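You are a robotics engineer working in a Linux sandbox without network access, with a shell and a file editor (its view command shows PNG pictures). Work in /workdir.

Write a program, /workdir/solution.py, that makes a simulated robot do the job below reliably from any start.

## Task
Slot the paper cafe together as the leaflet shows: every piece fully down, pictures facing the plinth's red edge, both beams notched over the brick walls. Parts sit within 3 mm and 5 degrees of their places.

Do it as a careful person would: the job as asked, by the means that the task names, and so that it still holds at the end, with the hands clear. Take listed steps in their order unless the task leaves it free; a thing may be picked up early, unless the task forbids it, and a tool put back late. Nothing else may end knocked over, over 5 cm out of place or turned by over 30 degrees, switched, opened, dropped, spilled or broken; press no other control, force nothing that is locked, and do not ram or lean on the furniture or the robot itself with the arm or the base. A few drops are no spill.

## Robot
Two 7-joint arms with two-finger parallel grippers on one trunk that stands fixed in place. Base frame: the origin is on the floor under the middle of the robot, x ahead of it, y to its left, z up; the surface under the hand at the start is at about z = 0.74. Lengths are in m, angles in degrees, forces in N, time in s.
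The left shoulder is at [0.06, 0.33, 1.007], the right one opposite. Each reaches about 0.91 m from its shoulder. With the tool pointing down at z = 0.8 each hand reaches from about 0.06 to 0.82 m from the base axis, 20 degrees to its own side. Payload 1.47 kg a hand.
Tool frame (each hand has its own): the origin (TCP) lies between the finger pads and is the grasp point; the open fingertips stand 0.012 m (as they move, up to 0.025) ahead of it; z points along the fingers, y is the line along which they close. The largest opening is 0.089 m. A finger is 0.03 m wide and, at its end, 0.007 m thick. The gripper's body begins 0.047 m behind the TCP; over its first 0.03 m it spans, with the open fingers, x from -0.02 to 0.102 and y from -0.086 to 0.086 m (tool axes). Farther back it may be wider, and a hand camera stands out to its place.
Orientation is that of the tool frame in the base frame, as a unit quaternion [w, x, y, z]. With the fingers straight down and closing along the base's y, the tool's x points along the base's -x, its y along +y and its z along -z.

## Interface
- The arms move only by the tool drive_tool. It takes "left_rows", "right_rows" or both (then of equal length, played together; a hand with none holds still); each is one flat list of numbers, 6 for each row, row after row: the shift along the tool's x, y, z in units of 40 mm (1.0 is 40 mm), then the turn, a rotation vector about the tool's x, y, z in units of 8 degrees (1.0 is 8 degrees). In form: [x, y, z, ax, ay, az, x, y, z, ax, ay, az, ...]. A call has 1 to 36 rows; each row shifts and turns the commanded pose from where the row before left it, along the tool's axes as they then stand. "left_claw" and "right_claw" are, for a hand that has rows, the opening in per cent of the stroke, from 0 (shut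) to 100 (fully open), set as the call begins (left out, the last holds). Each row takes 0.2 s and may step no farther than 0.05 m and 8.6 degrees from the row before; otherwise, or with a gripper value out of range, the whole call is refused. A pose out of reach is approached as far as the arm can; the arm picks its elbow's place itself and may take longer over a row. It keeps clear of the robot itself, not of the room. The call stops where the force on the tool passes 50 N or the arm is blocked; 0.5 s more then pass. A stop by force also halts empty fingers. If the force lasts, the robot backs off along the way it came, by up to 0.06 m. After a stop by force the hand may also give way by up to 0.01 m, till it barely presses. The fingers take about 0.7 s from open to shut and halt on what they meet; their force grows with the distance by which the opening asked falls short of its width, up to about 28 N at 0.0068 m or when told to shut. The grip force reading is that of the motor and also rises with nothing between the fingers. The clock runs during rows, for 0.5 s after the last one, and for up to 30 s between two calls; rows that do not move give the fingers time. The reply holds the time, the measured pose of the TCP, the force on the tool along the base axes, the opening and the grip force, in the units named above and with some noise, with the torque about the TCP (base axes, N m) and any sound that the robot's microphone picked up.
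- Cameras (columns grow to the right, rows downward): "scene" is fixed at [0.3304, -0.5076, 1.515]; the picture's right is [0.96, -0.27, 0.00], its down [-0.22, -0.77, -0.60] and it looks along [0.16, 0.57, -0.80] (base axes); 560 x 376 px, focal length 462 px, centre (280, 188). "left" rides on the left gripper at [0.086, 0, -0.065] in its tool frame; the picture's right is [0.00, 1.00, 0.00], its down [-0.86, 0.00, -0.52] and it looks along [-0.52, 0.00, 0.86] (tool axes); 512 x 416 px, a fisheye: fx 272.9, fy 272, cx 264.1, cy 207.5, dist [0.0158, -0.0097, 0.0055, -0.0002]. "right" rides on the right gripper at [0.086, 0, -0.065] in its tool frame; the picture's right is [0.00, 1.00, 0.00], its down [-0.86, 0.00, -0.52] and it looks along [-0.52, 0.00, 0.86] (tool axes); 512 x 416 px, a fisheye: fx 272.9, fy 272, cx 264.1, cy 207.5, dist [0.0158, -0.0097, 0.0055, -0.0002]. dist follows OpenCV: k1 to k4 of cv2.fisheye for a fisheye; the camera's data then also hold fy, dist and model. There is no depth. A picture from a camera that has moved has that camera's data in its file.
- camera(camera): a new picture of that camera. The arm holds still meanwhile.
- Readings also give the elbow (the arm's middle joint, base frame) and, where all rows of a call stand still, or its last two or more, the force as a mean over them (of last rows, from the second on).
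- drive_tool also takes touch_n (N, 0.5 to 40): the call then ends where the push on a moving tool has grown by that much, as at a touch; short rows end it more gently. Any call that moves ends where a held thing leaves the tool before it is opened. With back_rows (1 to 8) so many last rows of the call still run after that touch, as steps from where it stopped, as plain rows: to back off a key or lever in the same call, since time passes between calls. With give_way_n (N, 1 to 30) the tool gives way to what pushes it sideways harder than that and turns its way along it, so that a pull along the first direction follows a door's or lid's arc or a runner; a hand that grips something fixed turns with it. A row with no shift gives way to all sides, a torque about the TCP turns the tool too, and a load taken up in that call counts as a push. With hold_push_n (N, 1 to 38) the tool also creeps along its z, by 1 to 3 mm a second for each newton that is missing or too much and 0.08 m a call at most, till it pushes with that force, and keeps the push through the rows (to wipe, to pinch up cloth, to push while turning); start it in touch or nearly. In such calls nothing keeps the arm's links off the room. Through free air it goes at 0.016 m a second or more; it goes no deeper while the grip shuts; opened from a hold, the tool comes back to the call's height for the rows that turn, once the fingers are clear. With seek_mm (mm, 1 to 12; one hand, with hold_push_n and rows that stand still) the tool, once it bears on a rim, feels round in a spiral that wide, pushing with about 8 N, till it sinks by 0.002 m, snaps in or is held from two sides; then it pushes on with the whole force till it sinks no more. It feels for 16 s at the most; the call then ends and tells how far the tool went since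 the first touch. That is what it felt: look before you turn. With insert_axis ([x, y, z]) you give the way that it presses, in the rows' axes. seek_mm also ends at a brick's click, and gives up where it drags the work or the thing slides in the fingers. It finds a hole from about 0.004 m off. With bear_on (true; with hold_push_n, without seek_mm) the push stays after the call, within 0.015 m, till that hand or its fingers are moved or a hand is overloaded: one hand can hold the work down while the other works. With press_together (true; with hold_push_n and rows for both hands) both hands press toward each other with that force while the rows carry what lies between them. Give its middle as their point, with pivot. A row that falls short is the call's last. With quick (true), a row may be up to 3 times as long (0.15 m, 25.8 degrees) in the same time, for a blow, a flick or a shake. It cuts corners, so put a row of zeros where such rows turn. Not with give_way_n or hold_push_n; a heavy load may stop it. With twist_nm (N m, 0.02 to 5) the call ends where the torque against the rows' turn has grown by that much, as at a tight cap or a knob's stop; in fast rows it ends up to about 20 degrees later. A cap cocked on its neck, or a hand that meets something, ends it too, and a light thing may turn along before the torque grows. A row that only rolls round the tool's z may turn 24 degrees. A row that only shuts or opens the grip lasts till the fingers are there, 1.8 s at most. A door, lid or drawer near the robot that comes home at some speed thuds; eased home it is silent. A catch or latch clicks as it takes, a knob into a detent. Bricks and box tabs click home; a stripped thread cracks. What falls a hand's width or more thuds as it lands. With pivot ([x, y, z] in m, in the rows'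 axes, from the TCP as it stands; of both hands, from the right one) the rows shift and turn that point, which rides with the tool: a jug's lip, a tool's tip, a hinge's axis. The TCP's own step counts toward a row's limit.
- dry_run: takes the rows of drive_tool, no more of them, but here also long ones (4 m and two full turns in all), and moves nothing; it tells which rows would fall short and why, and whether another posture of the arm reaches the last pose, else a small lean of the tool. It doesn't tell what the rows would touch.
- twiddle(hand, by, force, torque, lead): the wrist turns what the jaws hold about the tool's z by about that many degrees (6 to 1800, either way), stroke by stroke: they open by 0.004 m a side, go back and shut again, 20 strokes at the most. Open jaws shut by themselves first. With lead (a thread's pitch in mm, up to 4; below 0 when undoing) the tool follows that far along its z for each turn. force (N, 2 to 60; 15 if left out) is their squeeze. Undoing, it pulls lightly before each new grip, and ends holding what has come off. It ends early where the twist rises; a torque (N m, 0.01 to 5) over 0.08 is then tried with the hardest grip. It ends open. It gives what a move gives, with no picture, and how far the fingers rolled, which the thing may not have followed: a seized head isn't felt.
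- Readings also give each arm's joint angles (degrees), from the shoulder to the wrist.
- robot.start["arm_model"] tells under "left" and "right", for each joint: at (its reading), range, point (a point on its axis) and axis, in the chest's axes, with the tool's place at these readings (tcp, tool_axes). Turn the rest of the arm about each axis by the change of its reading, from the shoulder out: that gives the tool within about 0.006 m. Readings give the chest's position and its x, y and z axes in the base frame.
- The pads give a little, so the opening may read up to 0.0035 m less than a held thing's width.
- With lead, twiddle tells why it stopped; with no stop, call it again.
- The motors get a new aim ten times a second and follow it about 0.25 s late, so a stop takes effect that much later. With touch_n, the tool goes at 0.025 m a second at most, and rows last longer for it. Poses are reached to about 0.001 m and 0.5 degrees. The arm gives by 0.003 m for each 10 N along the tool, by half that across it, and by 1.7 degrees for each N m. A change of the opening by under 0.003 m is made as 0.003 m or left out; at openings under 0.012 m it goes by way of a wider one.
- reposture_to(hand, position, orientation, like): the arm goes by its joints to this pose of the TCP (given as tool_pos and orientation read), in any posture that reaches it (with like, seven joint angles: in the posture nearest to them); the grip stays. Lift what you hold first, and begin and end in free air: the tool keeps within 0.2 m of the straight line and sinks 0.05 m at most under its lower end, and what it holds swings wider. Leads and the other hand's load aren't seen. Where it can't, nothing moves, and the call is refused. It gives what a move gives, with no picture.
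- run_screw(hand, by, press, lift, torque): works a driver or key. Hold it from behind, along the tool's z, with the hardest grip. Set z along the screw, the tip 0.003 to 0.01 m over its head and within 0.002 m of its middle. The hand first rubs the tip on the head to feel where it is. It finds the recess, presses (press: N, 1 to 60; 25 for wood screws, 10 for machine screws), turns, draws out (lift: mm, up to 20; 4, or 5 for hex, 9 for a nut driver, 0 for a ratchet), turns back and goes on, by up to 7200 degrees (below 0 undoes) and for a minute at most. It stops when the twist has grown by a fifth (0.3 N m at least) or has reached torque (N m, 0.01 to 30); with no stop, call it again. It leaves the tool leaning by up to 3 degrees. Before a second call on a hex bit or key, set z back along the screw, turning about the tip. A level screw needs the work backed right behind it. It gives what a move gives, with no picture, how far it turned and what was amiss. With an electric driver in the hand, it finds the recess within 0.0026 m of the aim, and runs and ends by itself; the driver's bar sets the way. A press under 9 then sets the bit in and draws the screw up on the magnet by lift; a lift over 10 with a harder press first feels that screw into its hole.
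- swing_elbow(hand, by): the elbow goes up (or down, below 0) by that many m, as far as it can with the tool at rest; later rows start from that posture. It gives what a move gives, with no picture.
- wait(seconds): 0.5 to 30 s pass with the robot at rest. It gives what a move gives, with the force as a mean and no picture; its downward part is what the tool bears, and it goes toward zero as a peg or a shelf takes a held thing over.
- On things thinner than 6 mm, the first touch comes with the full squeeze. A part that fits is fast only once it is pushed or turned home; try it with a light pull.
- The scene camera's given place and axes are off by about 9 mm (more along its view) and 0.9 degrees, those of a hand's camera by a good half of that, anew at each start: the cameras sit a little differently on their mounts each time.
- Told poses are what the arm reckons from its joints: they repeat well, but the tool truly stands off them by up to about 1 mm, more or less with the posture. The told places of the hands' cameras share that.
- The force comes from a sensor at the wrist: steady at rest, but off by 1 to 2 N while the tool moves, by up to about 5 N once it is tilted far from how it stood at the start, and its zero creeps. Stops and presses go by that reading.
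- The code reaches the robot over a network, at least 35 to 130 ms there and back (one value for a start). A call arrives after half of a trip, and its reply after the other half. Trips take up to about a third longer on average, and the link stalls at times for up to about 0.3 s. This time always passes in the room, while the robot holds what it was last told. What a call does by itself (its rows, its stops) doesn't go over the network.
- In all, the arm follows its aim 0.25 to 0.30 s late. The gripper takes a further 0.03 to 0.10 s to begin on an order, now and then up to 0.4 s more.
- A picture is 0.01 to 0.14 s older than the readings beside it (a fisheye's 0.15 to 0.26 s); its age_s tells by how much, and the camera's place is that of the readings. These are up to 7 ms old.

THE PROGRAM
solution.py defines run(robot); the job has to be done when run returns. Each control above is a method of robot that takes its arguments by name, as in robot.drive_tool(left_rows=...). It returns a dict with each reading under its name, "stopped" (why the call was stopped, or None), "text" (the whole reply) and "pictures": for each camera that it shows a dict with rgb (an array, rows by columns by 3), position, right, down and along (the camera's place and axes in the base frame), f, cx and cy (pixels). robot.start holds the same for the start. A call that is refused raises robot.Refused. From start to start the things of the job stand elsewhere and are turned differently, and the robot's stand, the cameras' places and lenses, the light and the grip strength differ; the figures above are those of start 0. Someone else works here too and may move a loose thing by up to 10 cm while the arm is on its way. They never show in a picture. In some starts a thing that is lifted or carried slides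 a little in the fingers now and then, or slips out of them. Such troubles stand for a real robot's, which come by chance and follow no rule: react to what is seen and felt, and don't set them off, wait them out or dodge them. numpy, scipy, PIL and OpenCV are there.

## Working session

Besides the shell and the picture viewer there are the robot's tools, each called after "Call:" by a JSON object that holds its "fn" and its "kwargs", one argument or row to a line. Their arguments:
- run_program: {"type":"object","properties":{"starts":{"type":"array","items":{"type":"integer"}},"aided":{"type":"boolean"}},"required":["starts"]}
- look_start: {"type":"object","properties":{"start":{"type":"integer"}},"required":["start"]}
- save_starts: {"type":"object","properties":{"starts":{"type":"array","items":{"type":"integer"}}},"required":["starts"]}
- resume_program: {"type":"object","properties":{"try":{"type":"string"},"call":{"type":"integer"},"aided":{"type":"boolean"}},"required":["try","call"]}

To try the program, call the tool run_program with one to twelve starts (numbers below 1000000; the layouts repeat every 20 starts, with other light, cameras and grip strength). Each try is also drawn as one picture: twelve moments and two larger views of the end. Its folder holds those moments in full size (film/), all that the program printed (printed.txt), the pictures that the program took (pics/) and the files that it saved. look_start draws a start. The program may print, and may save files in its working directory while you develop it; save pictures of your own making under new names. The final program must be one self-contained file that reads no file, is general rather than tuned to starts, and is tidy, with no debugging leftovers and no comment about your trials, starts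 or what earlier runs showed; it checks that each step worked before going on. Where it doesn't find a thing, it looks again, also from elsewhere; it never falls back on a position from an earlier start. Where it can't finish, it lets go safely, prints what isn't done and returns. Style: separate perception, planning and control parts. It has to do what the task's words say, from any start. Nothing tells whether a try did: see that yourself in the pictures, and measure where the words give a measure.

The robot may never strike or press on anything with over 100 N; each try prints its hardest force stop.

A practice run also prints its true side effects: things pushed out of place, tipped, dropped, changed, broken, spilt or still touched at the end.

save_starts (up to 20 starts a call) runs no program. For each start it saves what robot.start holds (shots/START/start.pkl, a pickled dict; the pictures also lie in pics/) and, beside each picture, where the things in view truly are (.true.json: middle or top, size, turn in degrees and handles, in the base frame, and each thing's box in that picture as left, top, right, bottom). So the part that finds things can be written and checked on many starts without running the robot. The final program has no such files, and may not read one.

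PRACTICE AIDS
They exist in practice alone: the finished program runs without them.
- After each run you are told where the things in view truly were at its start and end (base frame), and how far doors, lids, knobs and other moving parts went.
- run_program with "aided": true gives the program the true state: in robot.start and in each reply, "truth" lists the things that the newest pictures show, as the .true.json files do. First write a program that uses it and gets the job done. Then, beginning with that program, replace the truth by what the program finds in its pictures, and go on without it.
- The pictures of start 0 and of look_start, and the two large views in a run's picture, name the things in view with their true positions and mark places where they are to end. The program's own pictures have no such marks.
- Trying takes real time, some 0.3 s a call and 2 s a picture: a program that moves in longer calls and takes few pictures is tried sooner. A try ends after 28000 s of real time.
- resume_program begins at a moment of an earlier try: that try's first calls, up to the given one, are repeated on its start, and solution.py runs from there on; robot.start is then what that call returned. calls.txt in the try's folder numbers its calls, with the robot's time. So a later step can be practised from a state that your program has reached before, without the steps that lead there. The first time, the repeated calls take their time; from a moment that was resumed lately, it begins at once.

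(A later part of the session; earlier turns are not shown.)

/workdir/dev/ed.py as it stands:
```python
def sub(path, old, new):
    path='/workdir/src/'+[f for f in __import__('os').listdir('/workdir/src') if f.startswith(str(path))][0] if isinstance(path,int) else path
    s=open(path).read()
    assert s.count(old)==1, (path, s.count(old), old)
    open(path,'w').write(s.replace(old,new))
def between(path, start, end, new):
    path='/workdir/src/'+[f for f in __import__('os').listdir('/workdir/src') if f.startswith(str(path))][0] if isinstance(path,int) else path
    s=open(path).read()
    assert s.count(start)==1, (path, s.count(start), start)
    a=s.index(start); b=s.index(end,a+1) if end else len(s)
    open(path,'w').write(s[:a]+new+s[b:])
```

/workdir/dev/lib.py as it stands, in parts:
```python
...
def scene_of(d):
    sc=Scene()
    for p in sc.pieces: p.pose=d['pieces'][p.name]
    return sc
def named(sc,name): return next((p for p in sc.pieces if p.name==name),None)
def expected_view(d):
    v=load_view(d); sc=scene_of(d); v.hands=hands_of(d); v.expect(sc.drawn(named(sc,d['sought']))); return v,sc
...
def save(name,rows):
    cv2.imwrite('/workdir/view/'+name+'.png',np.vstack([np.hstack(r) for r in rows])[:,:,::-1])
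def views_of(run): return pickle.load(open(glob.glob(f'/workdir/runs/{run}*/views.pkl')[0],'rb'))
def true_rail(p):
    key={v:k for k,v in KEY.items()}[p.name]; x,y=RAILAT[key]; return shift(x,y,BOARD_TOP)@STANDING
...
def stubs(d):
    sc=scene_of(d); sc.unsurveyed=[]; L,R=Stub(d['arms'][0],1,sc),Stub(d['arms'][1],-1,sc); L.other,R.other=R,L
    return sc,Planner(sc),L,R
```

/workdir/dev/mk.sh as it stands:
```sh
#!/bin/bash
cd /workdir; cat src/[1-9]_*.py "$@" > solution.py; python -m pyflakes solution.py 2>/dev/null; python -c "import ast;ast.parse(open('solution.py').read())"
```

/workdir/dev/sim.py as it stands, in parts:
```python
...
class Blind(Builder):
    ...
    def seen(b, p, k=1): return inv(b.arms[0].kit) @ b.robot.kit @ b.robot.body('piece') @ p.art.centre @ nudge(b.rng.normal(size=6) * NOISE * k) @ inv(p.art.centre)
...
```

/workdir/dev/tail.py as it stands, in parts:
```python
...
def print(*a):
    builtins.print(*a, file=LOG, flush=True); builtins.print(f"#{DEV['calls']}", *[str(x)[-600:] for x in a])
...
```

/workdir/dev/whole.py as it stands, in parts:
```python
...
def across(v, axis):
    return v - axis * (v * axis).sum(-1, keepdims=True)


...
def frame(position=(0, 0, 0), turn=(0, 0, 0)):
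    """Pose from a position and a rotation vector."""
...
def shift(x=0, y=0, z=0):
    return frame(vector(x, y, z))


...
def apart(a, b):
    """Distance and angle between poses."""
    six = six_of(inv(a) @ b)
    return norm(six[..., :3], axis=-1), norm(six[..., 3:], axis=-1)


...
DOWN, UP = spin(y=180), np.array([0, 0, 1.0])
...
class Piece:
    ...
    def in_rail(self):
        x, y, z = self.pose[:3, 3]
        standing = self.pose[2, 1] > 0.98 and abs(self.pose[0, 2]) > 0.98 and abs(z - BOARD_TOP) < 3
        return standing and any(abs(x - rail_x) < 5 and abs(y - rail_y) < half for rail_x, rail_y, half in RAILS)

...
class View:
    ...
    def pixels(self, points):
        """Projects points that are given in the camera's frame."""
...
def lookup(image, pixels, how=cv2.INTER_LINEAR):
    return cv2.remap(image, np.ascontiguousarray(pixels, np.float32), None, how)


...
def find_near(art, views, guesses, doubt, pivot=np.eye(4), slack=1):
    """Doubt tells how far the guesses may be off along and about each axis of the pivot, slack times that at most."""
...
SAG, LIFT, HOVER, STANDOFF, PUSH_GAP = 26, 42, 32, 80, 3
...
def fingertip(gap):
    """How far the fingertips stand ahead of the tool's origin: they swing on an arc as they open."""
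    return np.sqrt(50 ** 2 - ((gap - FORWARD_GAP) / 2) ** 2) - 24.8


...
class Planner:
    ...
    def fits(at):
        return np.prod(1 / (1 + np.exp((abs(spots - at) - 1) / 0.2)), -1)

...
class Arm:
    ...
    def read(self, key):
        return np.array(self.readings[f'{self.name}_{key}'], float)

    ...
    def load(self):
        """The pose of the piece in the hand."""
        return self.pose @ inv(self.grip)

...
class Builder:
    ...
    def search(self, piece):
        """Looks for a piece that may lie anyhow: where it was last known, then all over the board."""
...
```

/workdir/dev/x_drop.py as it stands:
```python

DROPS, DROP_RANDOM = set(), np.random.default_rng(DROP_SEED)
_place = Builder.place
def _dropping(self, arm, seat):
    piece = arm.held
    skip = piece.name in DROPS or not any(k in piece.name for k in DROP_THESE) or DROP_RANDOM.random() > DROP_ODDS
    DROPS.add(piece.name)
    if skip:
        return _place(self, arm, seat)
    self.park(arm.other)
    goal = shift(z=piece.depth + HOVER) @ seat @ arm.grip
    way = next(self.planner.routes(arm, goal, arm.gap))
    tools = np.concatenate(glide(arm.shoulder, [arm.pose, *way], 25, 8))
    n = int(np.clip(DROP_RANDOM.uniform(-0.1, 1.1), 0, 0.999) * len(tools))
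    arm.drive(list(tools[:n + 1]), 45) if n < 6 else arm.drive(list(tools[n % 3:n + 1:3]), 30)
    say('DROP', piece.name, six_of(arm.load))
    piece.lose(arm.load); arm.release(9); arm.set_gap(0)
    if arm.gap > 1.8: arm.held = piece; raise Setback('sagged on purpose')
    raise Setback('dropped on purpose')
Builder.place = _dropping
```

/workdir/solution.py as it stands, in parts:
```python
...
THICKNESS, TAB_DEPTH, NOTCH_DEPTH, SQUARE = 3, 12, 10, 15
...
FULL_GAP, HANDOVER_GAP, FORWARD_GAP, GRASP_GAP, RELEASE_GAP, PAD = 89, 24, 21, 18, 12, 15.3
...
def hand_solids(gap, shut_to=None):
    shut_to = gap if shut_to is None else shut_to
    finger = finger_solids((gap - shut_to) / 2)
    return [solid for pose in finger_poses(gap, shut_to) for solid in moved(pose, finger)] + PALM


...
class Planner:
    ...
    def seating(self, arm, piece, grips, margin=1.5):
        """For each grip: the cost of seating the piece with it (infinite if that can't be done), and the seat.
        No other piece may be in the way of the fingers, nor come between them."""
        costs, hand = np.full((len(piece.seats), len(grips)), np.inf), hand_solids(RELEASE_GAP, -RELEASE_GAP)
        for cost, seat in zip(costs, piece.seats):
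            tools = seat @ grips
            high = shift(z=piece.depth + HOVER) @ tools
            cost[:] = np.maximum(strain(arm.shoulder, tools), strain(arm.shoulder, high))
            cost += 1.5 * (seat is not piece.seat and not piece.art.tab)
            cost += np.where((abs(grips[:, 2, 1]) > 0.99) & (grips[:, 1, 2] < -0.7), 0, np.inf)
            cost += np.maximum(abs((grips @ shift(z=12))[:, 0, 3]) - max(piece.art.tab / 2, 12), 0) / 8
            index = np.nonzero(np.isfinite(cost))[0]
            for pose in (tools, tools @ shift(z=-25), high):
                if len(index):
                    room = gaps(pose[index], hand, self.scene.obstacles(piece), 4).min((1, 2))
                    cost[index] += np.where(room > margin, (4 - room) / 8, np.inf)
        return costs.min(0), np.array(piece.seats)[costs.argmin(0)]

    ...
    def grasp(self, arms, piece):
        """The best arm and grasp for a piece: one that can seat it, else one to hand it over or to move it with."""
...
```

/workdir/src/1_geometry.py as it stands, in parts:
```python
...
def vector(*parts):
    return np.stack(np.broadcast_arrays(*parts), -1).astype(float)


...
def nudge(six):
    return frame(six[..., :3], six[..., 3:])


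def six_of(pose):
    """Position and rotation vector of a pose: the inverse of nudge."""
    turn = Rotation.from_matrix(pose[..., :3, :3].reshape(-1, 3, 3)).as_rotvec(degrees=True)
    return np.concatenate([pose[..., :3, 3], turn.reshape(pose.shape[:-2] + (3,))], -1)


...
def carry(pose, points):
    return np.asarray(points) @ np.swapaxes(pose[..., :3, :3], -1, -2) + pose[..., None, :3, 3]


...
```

```bash
cd /workdir; grep -n "flower" runs/030_start34/log.txt | cut -c1-190 | head; grep -B14 -A3 "> insert" runs/030_start34/log.txt | cut -c1-170 | head -24
```

```text
38:  72.1 #68     = flower box centre [ -45.2 -269.6    4. ] yaw -90.0 tilt 0.6  TRUE 
320: 614.9 #323  > fetch  flower box
321: 614.9 #323    > choose_grasp  flower box
326: 628.5 #329    = flower box centre [ -44.6 -269.4    4. ] yaw -90.0 tilt 0.5  TRUE 
327: 628.5 #329    > choose_grasp  flower box
332: 644.3 #335  DROP flower box [-51.5  50.5  71.5  69.4 -69.4 -69. ]
334:flower box: dropped on purpose
335: 647.4 #337  > search  flower box
352: 695.6 #357    = flower box centre [-52.9  53.6  12.8] yaw -90.4 tilt 15.3  TRUE 
353: 695.6 #357  > fetch  flower box
 170.3 #105    near S([  30.3 -264.9  -16.    69.4  -69.4  -69.2] gain 0.60 like 0.90 cover 0.93)
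 170.3 #105    = dresser centre [  30.1 -264.9   23.5] yaw -90.0 tilt 0.2  TRUE 
 170.3 #105    > choose_grasp  dresser
 170.3 #105    < choose_grasp (right, G([  -0.    67.2    0.    -0.  -127.3  127.3] gap 18 w 3 bite 37 pitch 0)) cpu 0.2
 180.8 #108    . right stop: - F [ 0.5 -0.2 -0.3] gap 17.6  
 182.4 #109    . right stop: - F [ 1.1 -0.3  0. ] gap 2.9  
 184.7 #110  > place  right
 184.7 #110    parked left [  15.  -48.  -16.  142.  -12.   84. -145.]
 188.3 #112    > measure_grip  right
 188.3 #113      view right plinth [0.5, -0.5, 0.1, -0.0, 0.0, -0.0] misfit 0.04
 193.7 #116      view left plinth [0.4, 0.9, 0.8, 0.1, -0.1, 0.2] misfit 0.03
 193.7 #116      near S([ 35.  -33.   31.7  69.3 -69.2 -69.3] gain 0.17 like 0.86 cover 0.56)
 193.7 #116      = dresser centre [ 35.1 -33.   71.2] yaw -89.9 tilt 0.1  TRUE 
 193.7 #116      grip [   0.7   67.7    0.    -0.1  127.2 -127.2]
 193.7 #116    > insert right
 198.9 #117      . right stop: stopped in row 20 (right hand): the force on the tool changed by as mu F [ 0.2 -0.4  0.1] gap 2.9 [ 0.   0.2  0.2 -0.1  0.1 -0. ] 
 198.9 #117    < insert True cpu 0.0
 198.9 #117    > let_go  right
--
 211.2 #125    near S([ 30.9 160.3 -16.   70.  -70.  -68.8] gain 0.61 like 0.94 cover 0.88)
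 211.2 #125    = pot plant centre [ 30.4 160.3  16.5] yaw -90.0 tilt 1.0  TRUE 
 211.2 #125    > choose_grasp  pot plant
 211.2 #125    < choose_grasp (left, G([ 0.  65.2 -0.  90.   0.  -0. ] gap 18 w 3 bite 25 pitch 0)) cpu 0.2
 217.5 #128    . left stop: - F [ 0.5  0.4 -0.5] gap 17.6  
```

```bash
cd /workdir; cat > dev/pokes.py <<'E'
import re,glob,sys,collections
tab=collections.defaultdict(list)
for f in sorted(sum((glob.glob(f'/workdir/runs/{p}*/log.txt') for p in sys.argv[1:]),[])):
    L=open(f).read().split('\n'); name=None; fits=[]
    for i,l in enumerate(L):
        if '> measure_grip' in l: fits=[]
        m=re.search(r'= (.*) centre',l)
        if m: name=m[1]
        m=re.search(r'choose_grasp.* bite ([\d.]+)',l)
        if m: bite=m[1][:2]
        if ' near S(' in l: fits.append(re.search(r'like ([-\d.]+) cover ([\d.]+)',l).groups())
        if '> insert' in l:
            n=0
            for k in L[i+1:]:
                if '< insert' in k or '> ' in k: break
                n+=' . ' in k
            tab[name].append(f"{n}(b{bite},{len(fits)}:{fits[-1][0][1:]})")
for k,v in tab.items(): print(f'{k:17s}',*v)
E
python dev/pokes.py 030 032 033
```

```text
dresser           1(b37,1:.86) 2(b37,1:.86) 1(b37,1:.83) 1(b37,1:.86) 1(b37,1:.86) 1(b37,1:.84) 1(b7.,1:.84) 1(b37,1:.82) 1(b37,1:.84) 1(b37,1:.85)
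pot plant         2(b25,1:.94) 1(b25,1:.94) 1(b8.,1:.94) 1(b29,1:.94) 1(b29,1:.94) 1(b25,1:.92) 1(b2.,1:.95) 1(b25,1:.89) 1(b25,1:.90) 1(b25,1:.90)
counter           2(b2.,1:.93) 3(b29,1:.91) 1(b29,1:.92) 1(b25,1:.93) 1(b29,1:.92) 1(b2.,1:.93) 2(b3.,1:.93) 1(b25,1:.91) 1(b25,1:.93) 2(b25,1:.93) 1(b29,1:.91)
blue chair        1(b33,1:.86) 1(b29,1:.79) 1(b33,1:.84) 1(b25,1:.89) 1(b29,1:.81) 1(b25,1:.81) 1(b3.,1:.83) 1(b25,1:.85) 1(b2.,1:.88)
round table       1(b25,1:.95) 1(b33,3:.42) 1(b1.,1:.95) 1(b33,1:.79) 1(b33,1:.67) 0(b33,1:.62) 3(b29,1:.87) 1(b25,1:.92) 1(b33,1:.69) 1(b25,1:.91) 1(b33,1:.83) 1(b33,1:.59)
red chair         1(b29,1:.84) 1(b37,1:.57) 2(b37,1:.58) 1(b37,1:.57) 2(b37,1:.66) 1(b1.,1:.90) 1(b33,1:.90) 1(b3.,1:.89) 1(b33,1:.73) 1(b33,1:.80) 1(b17,1:.93)
flower box        1(b25,1:.65) 1(b25,1:.53) 1(b25,1:.60) 1(b25,2:.50) 1(b4.,1:.80) 1(b6.,1:.57) 1(b25,1:.61) 1(b25,1:.64) 1(b25,1:.80)
chalkboard        1(b33,1:.80) 1(b33,1:.87) 1(b33,1:.75) 1(b33,1:.87) 1(b33,1:.73) 2(b33,1:.88) 9(b33,1:.54) 1(b33,2:.76) 2(b33,2:.74)
striped wall      1(b37,1:.88) 1(b37,1:.88) 1(b37,1:.86) 1(b37,1:.88) 1(b37,1:.86) 1(b37,1:.84) 1(b37,1:.90) 1(b37,1:.86) 2(b13,1:.88)
left brick wall   1(b9.,1:.86) 3(b37,1:.78) 1(b37,1:.83) 1(b9.,1:.84) 1(b9.,1:.81) 1(b37,1:.79) 1(b37,1:.80) 1(b1.,1:.83) 1(b37,1:.82) 2(b37,1:.83)
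right brick wall  1(b37,1:.73) 1(b37,1:.67) 3(b13,1:.83) 4(b37,1:.83) 1(b37,1:.69) 1(b37,1:.84) 1(b37,1:.67) 1(b37,1:.80) 1(b37,1:.71) 1(b37,1:.73)
espresso machine  4(b37,1:.84) 1(b37,1:.87) 1(b37,1:.87) 1(b37,1:.85) 1(b37,1:.86) 1(b37,1:.81) 1(b37,1:.84)
```

```bash
cd /workdir; grep -H "overlap" runs/*/printed.txt 2>/dev/null | grep -v "\[0, 0, 0, 0, 0\]" | sed 's/runs.//; s/.printed.txt//' | cut -c1-120 | head -40; grep -H "SLID\|LOST" runs/*/printed.txt | grep -v overlap | sed 's/runs.//; s/.printed.txt//' | cut -c1-110 | head -20
```

```text
011_start2:dresser overlap 60 [1, 2, 1, 1, 1] y 0 tilt 0  t 20.3
011_start2:dresser overlap 60 [0, 0, 1, 1, 1] y 0 tilt 0  t 35.6
011_start2:dresser overlap 60 [1, 1, 1, 0, 1] y 0 tilt 0  t 52.6
011_start2:dresser overlap 60 [0, 1, 0, 0, 0] y 1 tilt 0  t 68.4
011_start2:dresser overlap 60 [1, 1, 1, 1, 1] y 0 tilt 0  t 85.5
011_start2:dresser overlap 60 [1, 0, 1, 0, 0] y 0 tilt 0  t 101.0
011_start2:espresso overlap 58 [-18, -18, -18, -18, -18] y 0 tilt 0  t 125.6
011_start2:espresso overlap 58 [0, 0, -1, 0, 0] y -1 tilt 0  t 141.3
011_start2:espresso overlap 58 [-61] y 0 tilt 99 LOST t 159.4
011_start2:plant overlap 51 [1, 1, 0, 1, 1] y 0 tilt 0  t 178.5
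011_start2:plant overlap 51 [0, 1, 0, 0, 1] y 0 tilt 0  t 193.2
011_start2:plant overlap 51 [0, 1, 1, 1, 0] y 0 tilt 0  t 224.5
011_start2:plant overlap 51 [1, 1, 1, 1, 1] y 0 tilt 0  t 239.8
011_start2:plant overlap 51 [0, 0, 0, -120] y 28 tilt 82 LOST t 254.7
011_start2:counter overlap 45 [-1, 0, -7, -7, -7] y -1 tilt 1  t 272.4
011_start2:counter overlap 45 [-53] y 1 tilt 102 LOST t 290.3
011_start2:brickL overlap 60 [0, 0, 0, 0, -1] y 0 tilt 0  t 308.2
011_start2:brickL overlap 60 [-1, -1, -1, -2, -1] y -1 tilt 0  t 326.8
011_start2:brickL overlap 60 [0, 0, 0, -4, -4] y -1 tilt 0  t 364.4
011_start2:brickL overlap 60 [1, 1, 0, 0, 0] y 1 tilt 0  t 380.4
011_start2:brickL overlap 60 [0, 0, -1, 0, 0] y 0 tilt 0  t 406.3
011_start2:brickR overlap 60 [-1, 0, -1, -4, -5] y 0 tilt 0  t 433.5
011_start2:brickR overlap 60 [-12, -12, -12, -11, -12] y 1 tilt 0  t 458.9
011_start2:brickR overlap 60 [0, 0, 0, 0, 1] y 0 tilt 0  t 476.1
011_start2:brickR overlap 60 [-15, -15, -14, -15, -15] y 1 tilt 0  t 500.6
011_start2:brickR overlap 60 [-20, -19, -20, -20, -20] y 1 tilt 0  t 524.4
011_start2:brickR overlap 60 [0, -1, 0, -1, -1] y -1 tilt 0  t 540.1
011_start2:striped overlap 60 [1, 1, 0, 1, 0] y -2 tilt 0  t 558.4
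011_start2:striped overlap 60 [0, 0, -1, -1, 0] y 1 tilt 0  t 577.2
011_start2:striped overlap 60 [0, -1, 0, -1, -1] y -1 tilt 0  t 593.9
011_start2:striped overlap 60 [-1, 0, 0, -1, -1] y 1 tilt 0  t 617.1
011_start2:striped overlap 60 [-1, 0, 0, 0, -1] y 1 tilt 0  t 633.3
011_start2:striped overlap 60 [-1, -1, -1, 0, -1] y 0 tilt 0  t 659.0
011_start23:dresser overlap 60 [0, 1, 0, 0, 0] y 1 tilt 0  t 19.5
011_start23:dresser overlap 60 [1, 1, 1, 0, 0] y 0 tilt 0  t 35.6
011_start23:dresser overlap 60 [1, 1, 1, 1, 1] y 1 tilt 0  t 53.6
011_start23:dresser overlap 60 [1, 0, 1, 0, 0] y 1 tilt 0  t 68.7
011_start23:dresser overlap 60 [1, 0, 1, 0, 0] y -1 tilt 0  t 86.0
011_start23:dresser overlap 60 [1, 1, 1, 1, 1] y 1 tilt 0  t 102.3
011_start23:espresso overlap 58 [0, 1, 0, 1, 0] y 0 tilt 0  t 123.9
008_start14:counter LOST
008_start14:table LOST
008_start14:chalkboard LOST
008_start14:brickL LOST
008_start14:bunting LOST
010_start1:bluechair LOST None {'name': 'blue chair cutout', 'centre': [0.525, 0.07, 0.778], 'size': [0.024, 0
010_start1:bluechair LOST None {'name': 'blue chair cutout', 'centre': [0.525, 0.07, 0.778], 'size': [0.024, 0
010_start1:bluechair LOST None {'name': 'blue chair cutout', 'centre': [0.525, 0.07, 0.778], 'size': [0.024, 0
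010_start1:table SLID [ 1.3  -0.59 -7.2 ] 1 -90.0 [0.77, 0.82]
010_start1:redchair LOST stopped in row 5 (right hand): the held thing left the tool; the commanded pose is no
010_start1:flowers SLID [ 0.5  0.5 -2.9] 1 -90.0 [0.774, 0.814]
010_start1:chalkboard SLID [ 1.16 -1.27  0.3 ] 1 -90.0 [0.779, 0.828]
010_start12:bluechair LOST None {'name': 'blue chair cutout', 'centre': [0.525, 0.07, 0.778], 'size': [0.024, 
010_start12:bluechair LOST None {'name': 'blue chair cutout', 'centre': [0.525, 0.07, 0.778], 'size': [0.024, 
010_start12:bluechair LOST None {'name': 'blue chair cutout', 'centre': [0.525, 0.07, 0.778], 'size': [0.024, 
010_start12:table SLID [-0.12  0.3  -1.6 ] 0 -90.0 [0.775, 0.825]
010_start12:brickR SLID [-0.91  0.07  0.4 ] 1 -180.0 [0.778, 0.89]
010_start12:awning SLID [-0.14  0.21 -4.7 ] 0 -90.0 [0.872, 0.91]
010_start2:flowers LOST stopped in row 1 (right hand): the held thing left the tool; the commanded pose is now
010_start2:flowers LOST stopped in row 2 (right hand): the held thing left the tool; the commanded pose is now
```

```bash
cd /workdir; cat > dev/pokes2.py <<'E'
from lib import *
import re,collections
tab=collections.defaultdict(list)
def six(s): return np.array([float(x) for x in re.search(r'\[([^\]]*)\]',s)[1].split()])
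for f in sorted(sum((glob.glob(f'/workdir/runs/{p}*/log.txt') for p in sys.argv[1:]),[])):
    L=open(f).read().split('\n'); name=None; fits=[]; G=None; n_choose=0
    for i,l in enumerate(L):
        if '> fetch' in l: n_choose=0; G=None
        if '> hand_over' in l: G=None
        if '> measure_grip' in l: fits=[]
        m=re.search(r'= (.*) centre',l)
        if m: name=m[1]
        if '< choose_grasp' in l:
            n_choose+=1
            if n_choose==2 and 'pitch 0' in l and 'w 3 ' in l: G=nudge(six(l))
        if ' near S(' in l: fits.append(re.search(r'like ([-\d.]+) cover ([\d.]+)',l).groups())
        if ' grip [' in l and G is not None: d=six_of(G@inv(nudge(six(l))))
        if '> insert' in l and G is not None:
            n=0
            for k in L[i+1:]:
                if '< insert' in k or '> ' in k: break
                n+=' . ' in k
            tab[name].append(f"{n}({d[0]:.1f},{d[1]:.1f},{d[5]:.1f})")
for k,v in tab.items(): print(f'{k:17s}',*v)
E
cd dev; python pokes2.py 030 032 033
```

```text
dresser           1(-0.8,-0.5,-0.1) 2(-0.0,-0.4,-0.5) 1(0.4,-1.6,-0.1) 1(-1.2,-0.9,-0.3) 1(0.1,0.8,0.0) 1(1.2,-0.5,0.3) 1(-0.3,-0.3,-0.1) 1(-0.4,-0.2,0.0) 1(-0.2,-0.3,-0.1)
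pot plant         2(0.4,0.8,0.0) 1(1.3,-0.3,0.8) 1(0.0,0.1,0.4) 1(-1.2,-3.7,0.0) 1(-0.5,0.4,-0.3) 1(-0.8,0.6,-0.5) 1(-0.3,-0.2,0.0) 1(-0.3,0.7,1.4)
blue chair        1(-0.3,0.7,-0.7) 1(-1.1,0.4,-0.3) 1(-0.3,1.3,0.8) 1(0.7,1.9,0.1) 1(1.0,0.9,1.8)
red chair         1(1.5,0.9,0.9) 1(-0.1,0.7,-0.6) 1(0.0,0.2,-1.6) 1(0.9,-0.9,1.0) 1(0.2,-0.7,2.7)
chalkboard        1(0.0,-1.3,1.1) 1(0.2,-1.3,0.6) 1(0.9,-1.4,1.6) 1(-0.8,-1.6,1.8) 2(-0.2,-1.2,1.1) 9(1.3,-0.2,12.1) 1(-0.9,-1.0,0.0) 2(-1.0,-1.2,1.6)
striped wall      1(1.0,0.9,-0.8) 1(0.3,-0.5,-0.3) 1(0.6,-0.5,-0.1) 1(-1.2,0.0,0.0) 1(-0.8,-1.6,-0.6) 1(-0.1,-3.2,0.1) 1(0.4,0.3,-0.3) 1(0.0,1.5,-0.1)
right brick wall  1(-1.2,-1.1,-0.7) 1(0.4,-0.1,-0.1) 4(0.7,-1.4,0.4) 1(0.1,-1.4,0.2) 1(-0.3,-4.9,-0.1) 1(0.5,-1.3,-0.2) 1(1.2,-1.5,0.0) 1(-1.1,0.3,-0.1) 1(-0.2,-0.7,-0.1)
counter           3(-2.1,0.2,0.1) 1(0.8,0.5,0.6) 1(-0.1,0.3,0.9) 1(0.2,0.8,-0.1) 1(-0.3,0.8,-0.1) 1(0.7,-0.5,0.9) 2(-1.3,0.3,0.1) 1(-0.1,2.2,0.6)
round table       1(0.8,0.3,3.1) 1(-0.5,0.0,-0.5) 1(0.3,-0.7,2.7) 0(-0.4,-0.2,-0.7) 3(-0.1,0.2,-0.1) 1(0.4,-0.0,1.1) 1(0.3,-0.5,2.9) 1(0.8,-0.8,0.3) 1(1.1,-0.0,-0.0) 1(1.3,-0.2,5.1)
espresso machine  4(1.0,0.0,0.1) 1(-0.7,-0.4,-0.9) 1(-0.0,-0.0,0.3) 1(-2.7,0.4,-1.1) 1(1.5,-1.3,0.6) 1(0.3,0.4,0.4) 1(-0.5,0.4,-1.0)
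flower box        1(0.3,0.7,0.0) 1(0.1,-1.2,-0.4) 1(0.4,-0.1,-3.7) 1(-0.3,-7.8,-2.2)
left brick wall   1(0.3,-0.1,0.4) 1(1.0,0.8,0.1) 1(-0.4,-0.1,0.0) 1(-0.3,-0.4,-0.3) 2(1.1,1.4,0.3)
```

```bash
cd /workdir; cat dev/w6.py; nproc; ls runs/*/views.pkl | tr '\n' ' '
```

```text
from lib import *
from multiprocessing import Pool
E=pickle.load(open('/tmp/pinch.pkl','rb'))
def job(n):
    e=E[n]; i=e['key'][0]; g0=e['views'][0]['arms'][i]['grip']; gap=e['views'][0]['arms'][i]['gap']; out=[]
    for k,d in enumerate(e['views']):
        if d['arm'][0]=='lr'[i] or k==0 or e['views'][k-1]['arm'][0]!='lr'[i]: continue
        sc,P,*arms=stubs(d); arm=arms[i]; arm.grip=g0; arm.pinching=True
        vs=[expected_view(e['views'][k-1])[0],expected_view(d)[0]]
        ok=Builder.fit_grip(arm,vs,1); pads=shift(z=fingertip(gap)-5)
        out.append(f"{n} {e['key'][1]} {d['call']} {ok} {np.round(six_of(inv(pads)@inv(arm.grip)@g0@pads))}")
    return out[:4]
for o in Pool(4).map(job,range(len(E))):
    for l in o: print(l)
2
runs/013_start0/views.pkl runs/014_start0/views.pkl runs/015_start1/views.pkl runs/016_start2/views.pkl runs/017_start2/views.pkl runs/018_start2/views.pkl runs/019_start2/views.pkl runs/020_start2/views.pkl runs/022_start24/views.pkl runs/022_start25/views.pkl runs/022_start26/views.pkl runs/022_start27/views.pkl runs/023_start24/views.pkl runs/024_start24/views.pkl runs/025_start24/views.pkl runs/026_start24/views.pkl runs/027_start26/views.pkl runs/028_start26/views.pkl runs/029_start28/views.pkl runs/029_start29/views.pkl runs/029_start30/views.pkl runs/029_start31/views.pkl runs/029_start32/views.pkl runs/029_start33/views.pkl runs/030_start34/views.pkl runs/030_start35/views.pkl runs/030_start36/views.pkl runs/030_start37/views.pkl runs/032_start40/views.pkl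 runs/033_start46/views.pkl runs/033_start47/views.pkl runs/033_start48/views.pkl runs/033_start52/views.pkl runs/033_start59/views.pkl runs/033_start61/views.pkl 
```

```bash
cd /workdir/dev; cat > w7.py <<'E'
from lib import *
E=[]
for run in ['029_start%d'%s for s in range(28,34)]+['030_start%d'%s for s in range(34,38)]+['032_start40']+['033_start%d'%s for s in (46,47,48,52,59,61)]:
    V=views_of(run); seen=set()
    for k,d in enumerate(V):
        i=1 if d['arm']=='left' else 0; a=d['arms'][i]
        if a['held'] and a['held']==d['sought'] and a['held'] not in seen:
            seen.add(a['held'])
            sc=scene_of(d); p=named(sc,a['held']); load=a['pose']@inv(a['grip'])
            if a['gap']<6 and min(apart(shift(z=p.depth+HOVER)@s,load)[0] for s in p.seats)<5:
                prev=[e for e in V[:k] if e['pieces'][p.name] is not None][-1]
                p.pose=prev['pieces'][p.name]
                if p.in_rail(): E.append((run,i,d))
pickle.dump(E,open('/tmp/face.pkl','wb')); print(len(E))
E
python w7.py
cat > w8.py <<'E'
from lib import *
import whole
from multiprocessing import Pool
E=pickle.load(open('/tmp/face.pkl','rb'))
def job(n):
    run,i,d=E[n]; sc,P,*arms=stubs(d); arm=arms[i]; views=[expected_view(d)[0]]; art=arm.held.art
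    pads = arm.grip @ shift(z=fingertip(arm.width) - 5); pads[2, 3] = 0; pv=frame(pads[:3,3])
    slides = np.arange(0, 30, 4)[:, None] * across(-UP, arm.load[:3, 2]); guesses=frame(slides) @ arm.load
    out=[]
    for doubt in ((4,4,0,0,0,6),(4,4,0,0,0,0)):
        f=find_near(art,views,guesses,np.array(doubt),pv,4); s=six_of(inv(arm.load)@f.pose)
        out+= [s[0],s[1],s[5],f.gain,f.cover,f.likeness]
    return arm.held.name,run,d['call'],np.array(out)
R=Pool(2).map(job,range(len(E)))
pickle.dump(R,open('/tmp/face_r.pkl','wb'))
for name in sorted({r[0] for r in R}):
    A=np.array([r[3] for r in R if r[0]==name]); ok=abs(A[:,7])<3
    B=A[ok]
    print(f'{name:17s} n {len(A)} free x {B[:,0].mean():.1f}±{B[:,0].std():.2f} rot {B[:,2].mean():.1f}±{B[:,2].std():.1f} | straight x {B[:,6].mean():.1f}±{B[:,6].std():.2f} y {B[:,7].mean():.1f}±{B[:,7].std():.1f} like min {A[:,11].min():.2f} med {np.median(A[:,11]):.2f} cover {np.median(A[:,10]):.2f} adv/cover max {((A[:,3]-A[:,9])/A[:,4]).max():.3f} slid {A[~ok,7].round()}')
E
OMP_NUM_THREADS=1 python w8.py
```

```text
196
awning beam       n 14 free x 0.5±0.47 rot 0.0±0.2 | straight x 0.4±0.48 y -0.0±0.6 like min 0.84 med 0.89 cover 0.46 adv/cover max 0.008 slid [-12.  -4. -13.]
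blue chair        n 13 free x -0.1±0.61 rot 0.2±0.9 | straight x -0.2±0.58 y 0.6±0.6 like min 0.78 med 0.83 cover 0.19 adv/cover max 0.003 slid []
bunting beam      n 15 free x -0.5±0.57 rot -0.1±0.3 | straight x -0.4±0.55 y -0.1±1.0 like min 0.87 med 0.91 cover 0.40 adv/cover max 0.018 slid []
chalkboard        n 14 free x -0.3±0.62 rot 1.2±5.9 | straight x -1.2±2.35 y -0.8±1.1 like min 0.09 med 0.79 cover 0.12 adv/cover max 0.162 slid [-14.]
counter           n 14 free x -0.7±0.73 rot 0.3±0.4 | straight x -0.8±0.71 y 0.3±0.7 like min 0.90 med 0.92 cover 0.42 adv/cover max 0.019 slid []
dresser           n 15 free x -0.1±0.77 rot -0.2±0.2 | straight x 0.1±0.68 y -0.3±0.8 like min 0.82 med 0.85 cover 0.33 adv/cover max 0.009 slid []
espresso machine  n 13 free x -0.1±0.90 rot -0.4±0.5 | straight x 0.2±0.82 y 0.1±0.9 like min 0.78 med 0.85 cover 0.27 adv/cover max 0.009 slid []
flower box        n 12 free x 0.0±0.51 rot -0.6±2.1 | straight x -0.1±0.99 y -0.5±0.7 like min -0.18 med 0.60 cover 0.15 adv/cover max 0.041 slid [-8.]
left brick wall   n 13 free x 0.1±0.63 rot 0.0±0.3 | straight x 0.1±0.66 y 0.6±0.8 like min 0.76 med 0.80 cover 0.51 adv/cover max 0.023 slid [-3.  4.]
pot plant         n 14 free x -0.4±0.85 rot -0.1±1.0 | straight x -0.4±0.60 y 0.1±0.5 like min 0.87 med 0.93 cover 0.28 adv/cover max 0.023 slid [-4.]
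red chair         n 13 free x 0.6±0.72 rot 1.4±3.1 | straight x 0.3±0.58 y -0.1±0.8 like min 0.46 med 0.79 cover 0.13 adv/cover max 0.033 slid []
right brick wall  n 16 free x 0.1±0.72 rot -0.0±0.2 | straight x 0.1±0.67 y -0.7±0.8 like min 0.64 med 0.72 cover 0.45 adv/cover max 0.090 slid [ 4. -5.]
round table       n 16 free x 0.0±0.61 rot -0.1±1.9 | straight x -0.0±0.51 y 0.2±0.5 like min 0.37 med 0.81 cover 0.14 adv/cover max 0.088 slid []
striped wall      n 14 free x 0.0±0.68 rot -0.1±0.2 | straight x 0.2±0.84 y -0.2±1.0 like min 0.82 med 0.88 cover 0.40 adv/cover max 0.026 slid [-6. -3.]
```

```bash
cd /workdir/dev; cat > w9.py <<'E'
from lib import *
E=pickle.load(open('/tmp/face.pkl','rb')); R=pickle.load(open('/tmp/face_r.pkl','rb'))
order=np.argsort([min(r[3][5],r[3][11]) for r in R])[:10]; out=[]
for n in order:
    run,i,d=E[n]; r=R[n][3]; print(R[n][:3],r.round(2).tolist())
    sc,P,*arms=stubs(d); arm=arms[i]; v=expected_view(d)[0]; art=arm.held.art
    k=5; pad=8
    xs=np.arange(-30,30,1/k); ys=np.arange(52,-8,-1/k)
    Pts=carry(inv(v.pose)@arm.load,vector(*np.meshgrid(xs,ys),1.5)); uv=v.pixels(Pts)
    im=np.uint8(255*(lookup(v.rgb,uv)/255)**0.7); hid=lookup(v.depth,uv,cv2.INTER_NEAREST)<norm(Pts,axis=-1)-1.5
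    cs,_=cv2.findContours(np.uint8(hid),cv2.RETR_LIST,cv2.CHAIN_APPROX_NONE); cv2.drawContours(im,cs,-1,(0,255,255),1)
    for T,col in ((nudge(np.array([r[0],r[1],0,0,0,r[2]])),(0,255,0)),):
        o=carry(T,art.outline); cv2.polylines(im,[np.int32(np.c_[(o[:,0]+30)*k,(52-o[:,1])*k])],True,col,1)
    nov=cv2.cvtColor(np.uint8(255*lookup(v.novelty,uv)),cv2.COLOR_GRAY2RGB)
    out.append(np.vstack([im,nov]))
save('a',[out[:5],out[5:]])
E
python w9.py
```

```text
('flower box', '030_start37', 324) [-0.11, 0.46, -2.08, 0.02, 0.12, 0.55, -2.73, 0.12, -0.0, 0.03, 0.09, -0.18]
('flower box', '033_start52', 248) [0.0, -1.09, -4.59, 0.04, 0.13, 0.15, 1.34, -1.91, -0.0, 0.03, 0.14, 0.01]
('chalkboard', '029_start29', 267) [-0.75, 0.05, 7.22, 0.04, 0.07, 0.24, -1.02, -0.78, 0.0, 0.03, 0.08, 0.09]
('round table', '030_start35', 259) [0.68, 0.06, 2.92, 0.04, 0.07, 0.2, -0.09, 0.19, -0.0, 0.04, 0.06, 0.74]
('flower box', '029_start33', 252) [0.58, -0.49, 2.2, 0.04, 0.13, 0.32, 0.05, -0.99, 0.0, 0.04, 0.14, 0.3]
('flower box', '029_start28', 274) [0.31, -0.46, 2.91, 0.03, 0.1, 0.41, -0.83, -0.99, -0.0, 0.02, 0.11, 0.3]
('chalkboard', '029_start33', 281) [-0.46, 1.07, 1.17, 0.08, 0.18, 0.39, -0.61, 1.03, -0.0, 0.08, 0.18, 0.37]
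('round table', '029_start33', 202) [-0.34, 1.28, -1.19, 0.04, 0.07, 0.38, 0.19, 1.35, 0.0, 0.04, 0.06, 0.37]
('chalkboard', '029_start31', 264) [-0.78, -2.34, -6.1, 0.02, 0.06, 0.38, 0.77, -2.22, 0.0, 0.02, 0.06, 0.75]
('chalkboard', '030_start37', 382) [-0.08, 0.94, 11.51, 0.04, 0.12, 0.54, -6.89, 1.34, 0.0, 0.03, 0.13, 0.38]
```

View /workdir/view/a.png

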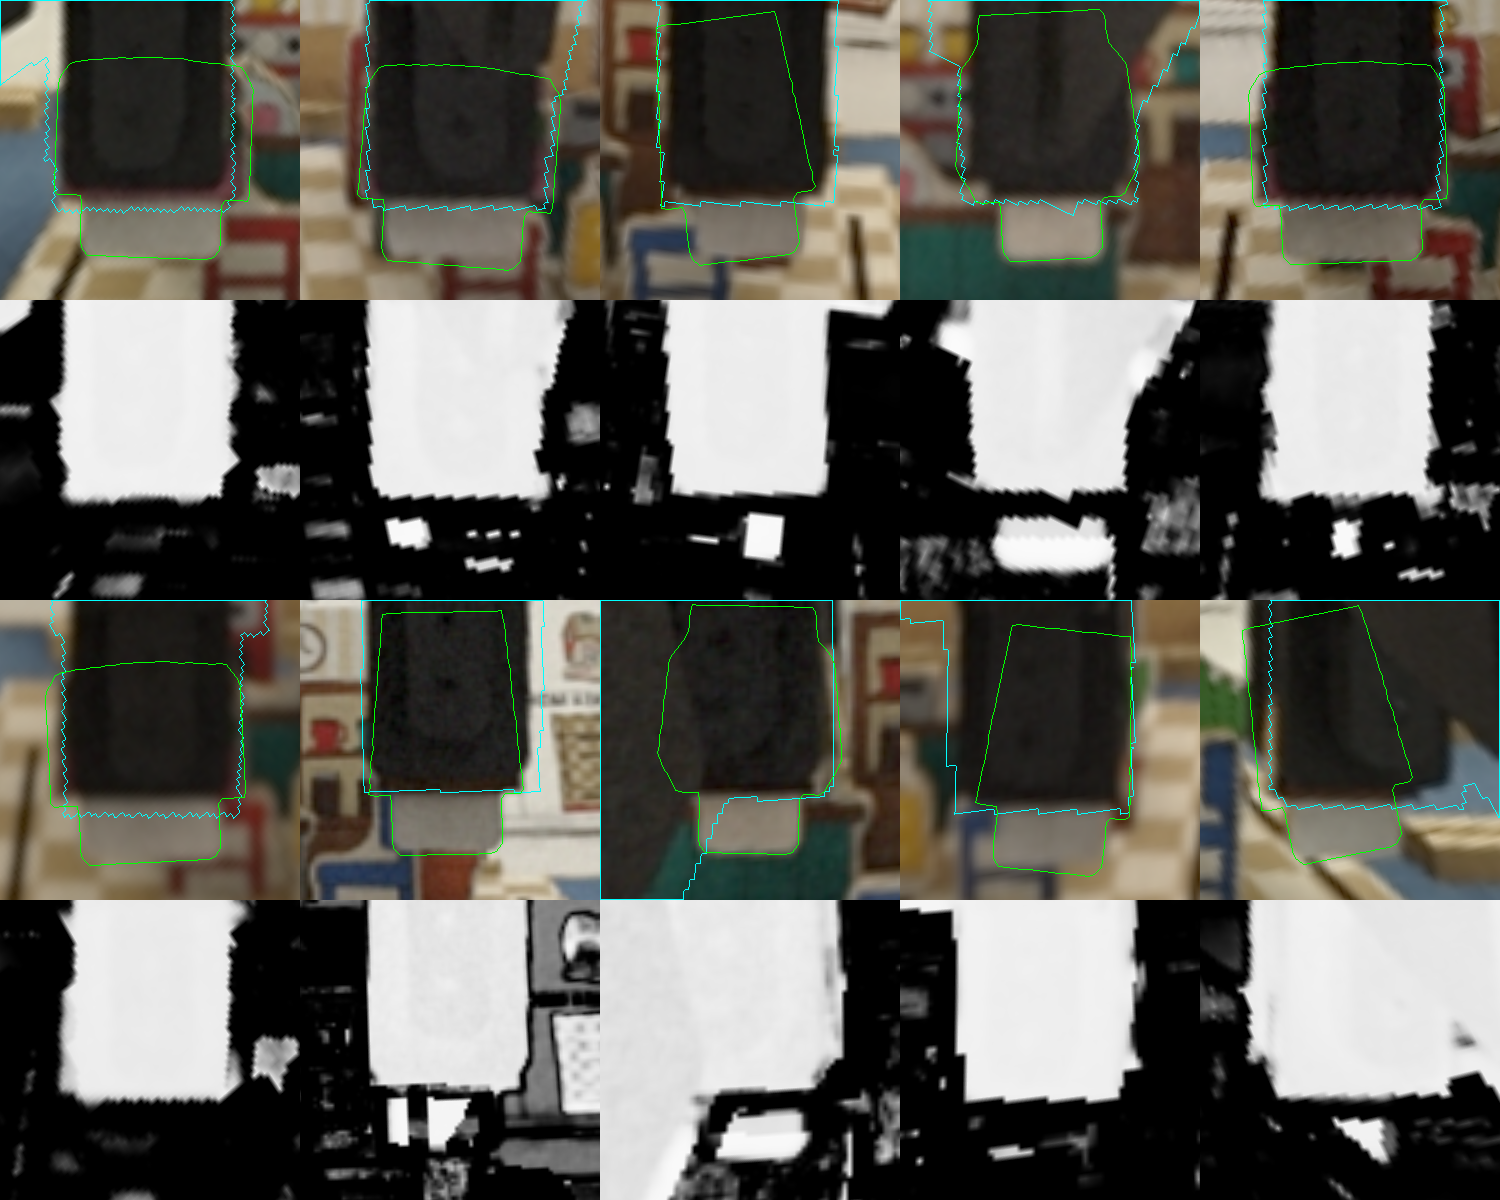

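```bash
cd /workdir/dev; cp ../solution.py final_034.py; cat > p_.py <<'E'
from ed import *
sub(4,'''        No other piece may be in the way of the fingers, nor come between them."""
        costs, hand = np.full((len(piece.seats), len(grips)), np.inf), hand_solids(RELEASE_GAP, -RELEASE_GAP)
''','''        No other piece may be in the way of the fingers, nor come between them. Some print should show below them."""
        costs, hand = np.full((len(piece.seats), len(grips)), np.inf), hand_solids(RELEASE_GAP, -RELEASE_GAP)
        showing = (grips @ shift(z=fingertip(THICKNESS)))[:, 1, 3] - TAB_DEPTH
''')
sub(4,'''            cost += 1.5 * (seat is not piece.seat and not piece.art.tab)
''','''            cost += np.maximum(7.5 - showing, 0) / 4 if piece.art.tab else 1.5 * (seat is not piece.seat)
''')
E
python p_.py; ./mk.sh; cat > w10.py <<'E'
from lib import *
d=views_of('033_start46')[8]; sc,P,L,R=stubs(d)
for p in sc.pieces: p.pose=true_rail(p)
for p in sc.pieces:
    a,g=P.grasp([L,R],p); print(p.name,a.name,g.bite,six_of(g.grip).round(0)); p.pose=p.seat
E
python w10.py; cat x_cfg.py
```

```text
espresso machine right 37 [  -0.   60.    0.   -0. -127.  127.]
dresser right 37 [  -0.   67.    0.   -0. -127.  127.]
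pot plant left 25 [ 0. 65. -0. 90.  0. -0.]
counter left 25 [-6. 59. -0. 90.  0. -0.]
blue chair left 25 [ 0. 54. -0. 90.  0. -0.]
round table left 25 [-4. 51. -0. 90.  8.  8.]
red chair right 33 [  -6.   46.    0.   -0. -127.  127.]
flower box right 21 [ 0. 44. -0. 90.  0. -0.]
chalkboard left 29 [  -0.   45.    0.   -0. -127.  127.]
striped wall right 37 [   8.  103.    0.  -11. -122.  122.]
left brick wall left 37 [  -0.  100.    0.   -0. -127.  127.]
right brick wall right 37 [  -0.  100.    0.   -0. -127.  127.]
bunting beam left 13 [   0.   39.   -0.   -0. -127.  127.]
awning beam right 21 [ 0. 42. -0. 90.  0. -0.]
DROP_SEED, DROP_THESE = None, ['']
DROP_ODDS = 0.4
```

```bash
cd /workdir; cat > dev/x_cfg.py <<'E'
DROP_SEED, DROP_THESE = None, ['']
DROP_ODDS = 0.35
E
dev/mk.sh dev/tail.py dev/x_cfg.py dev/x_drop.py
```

```text
(no output)
```

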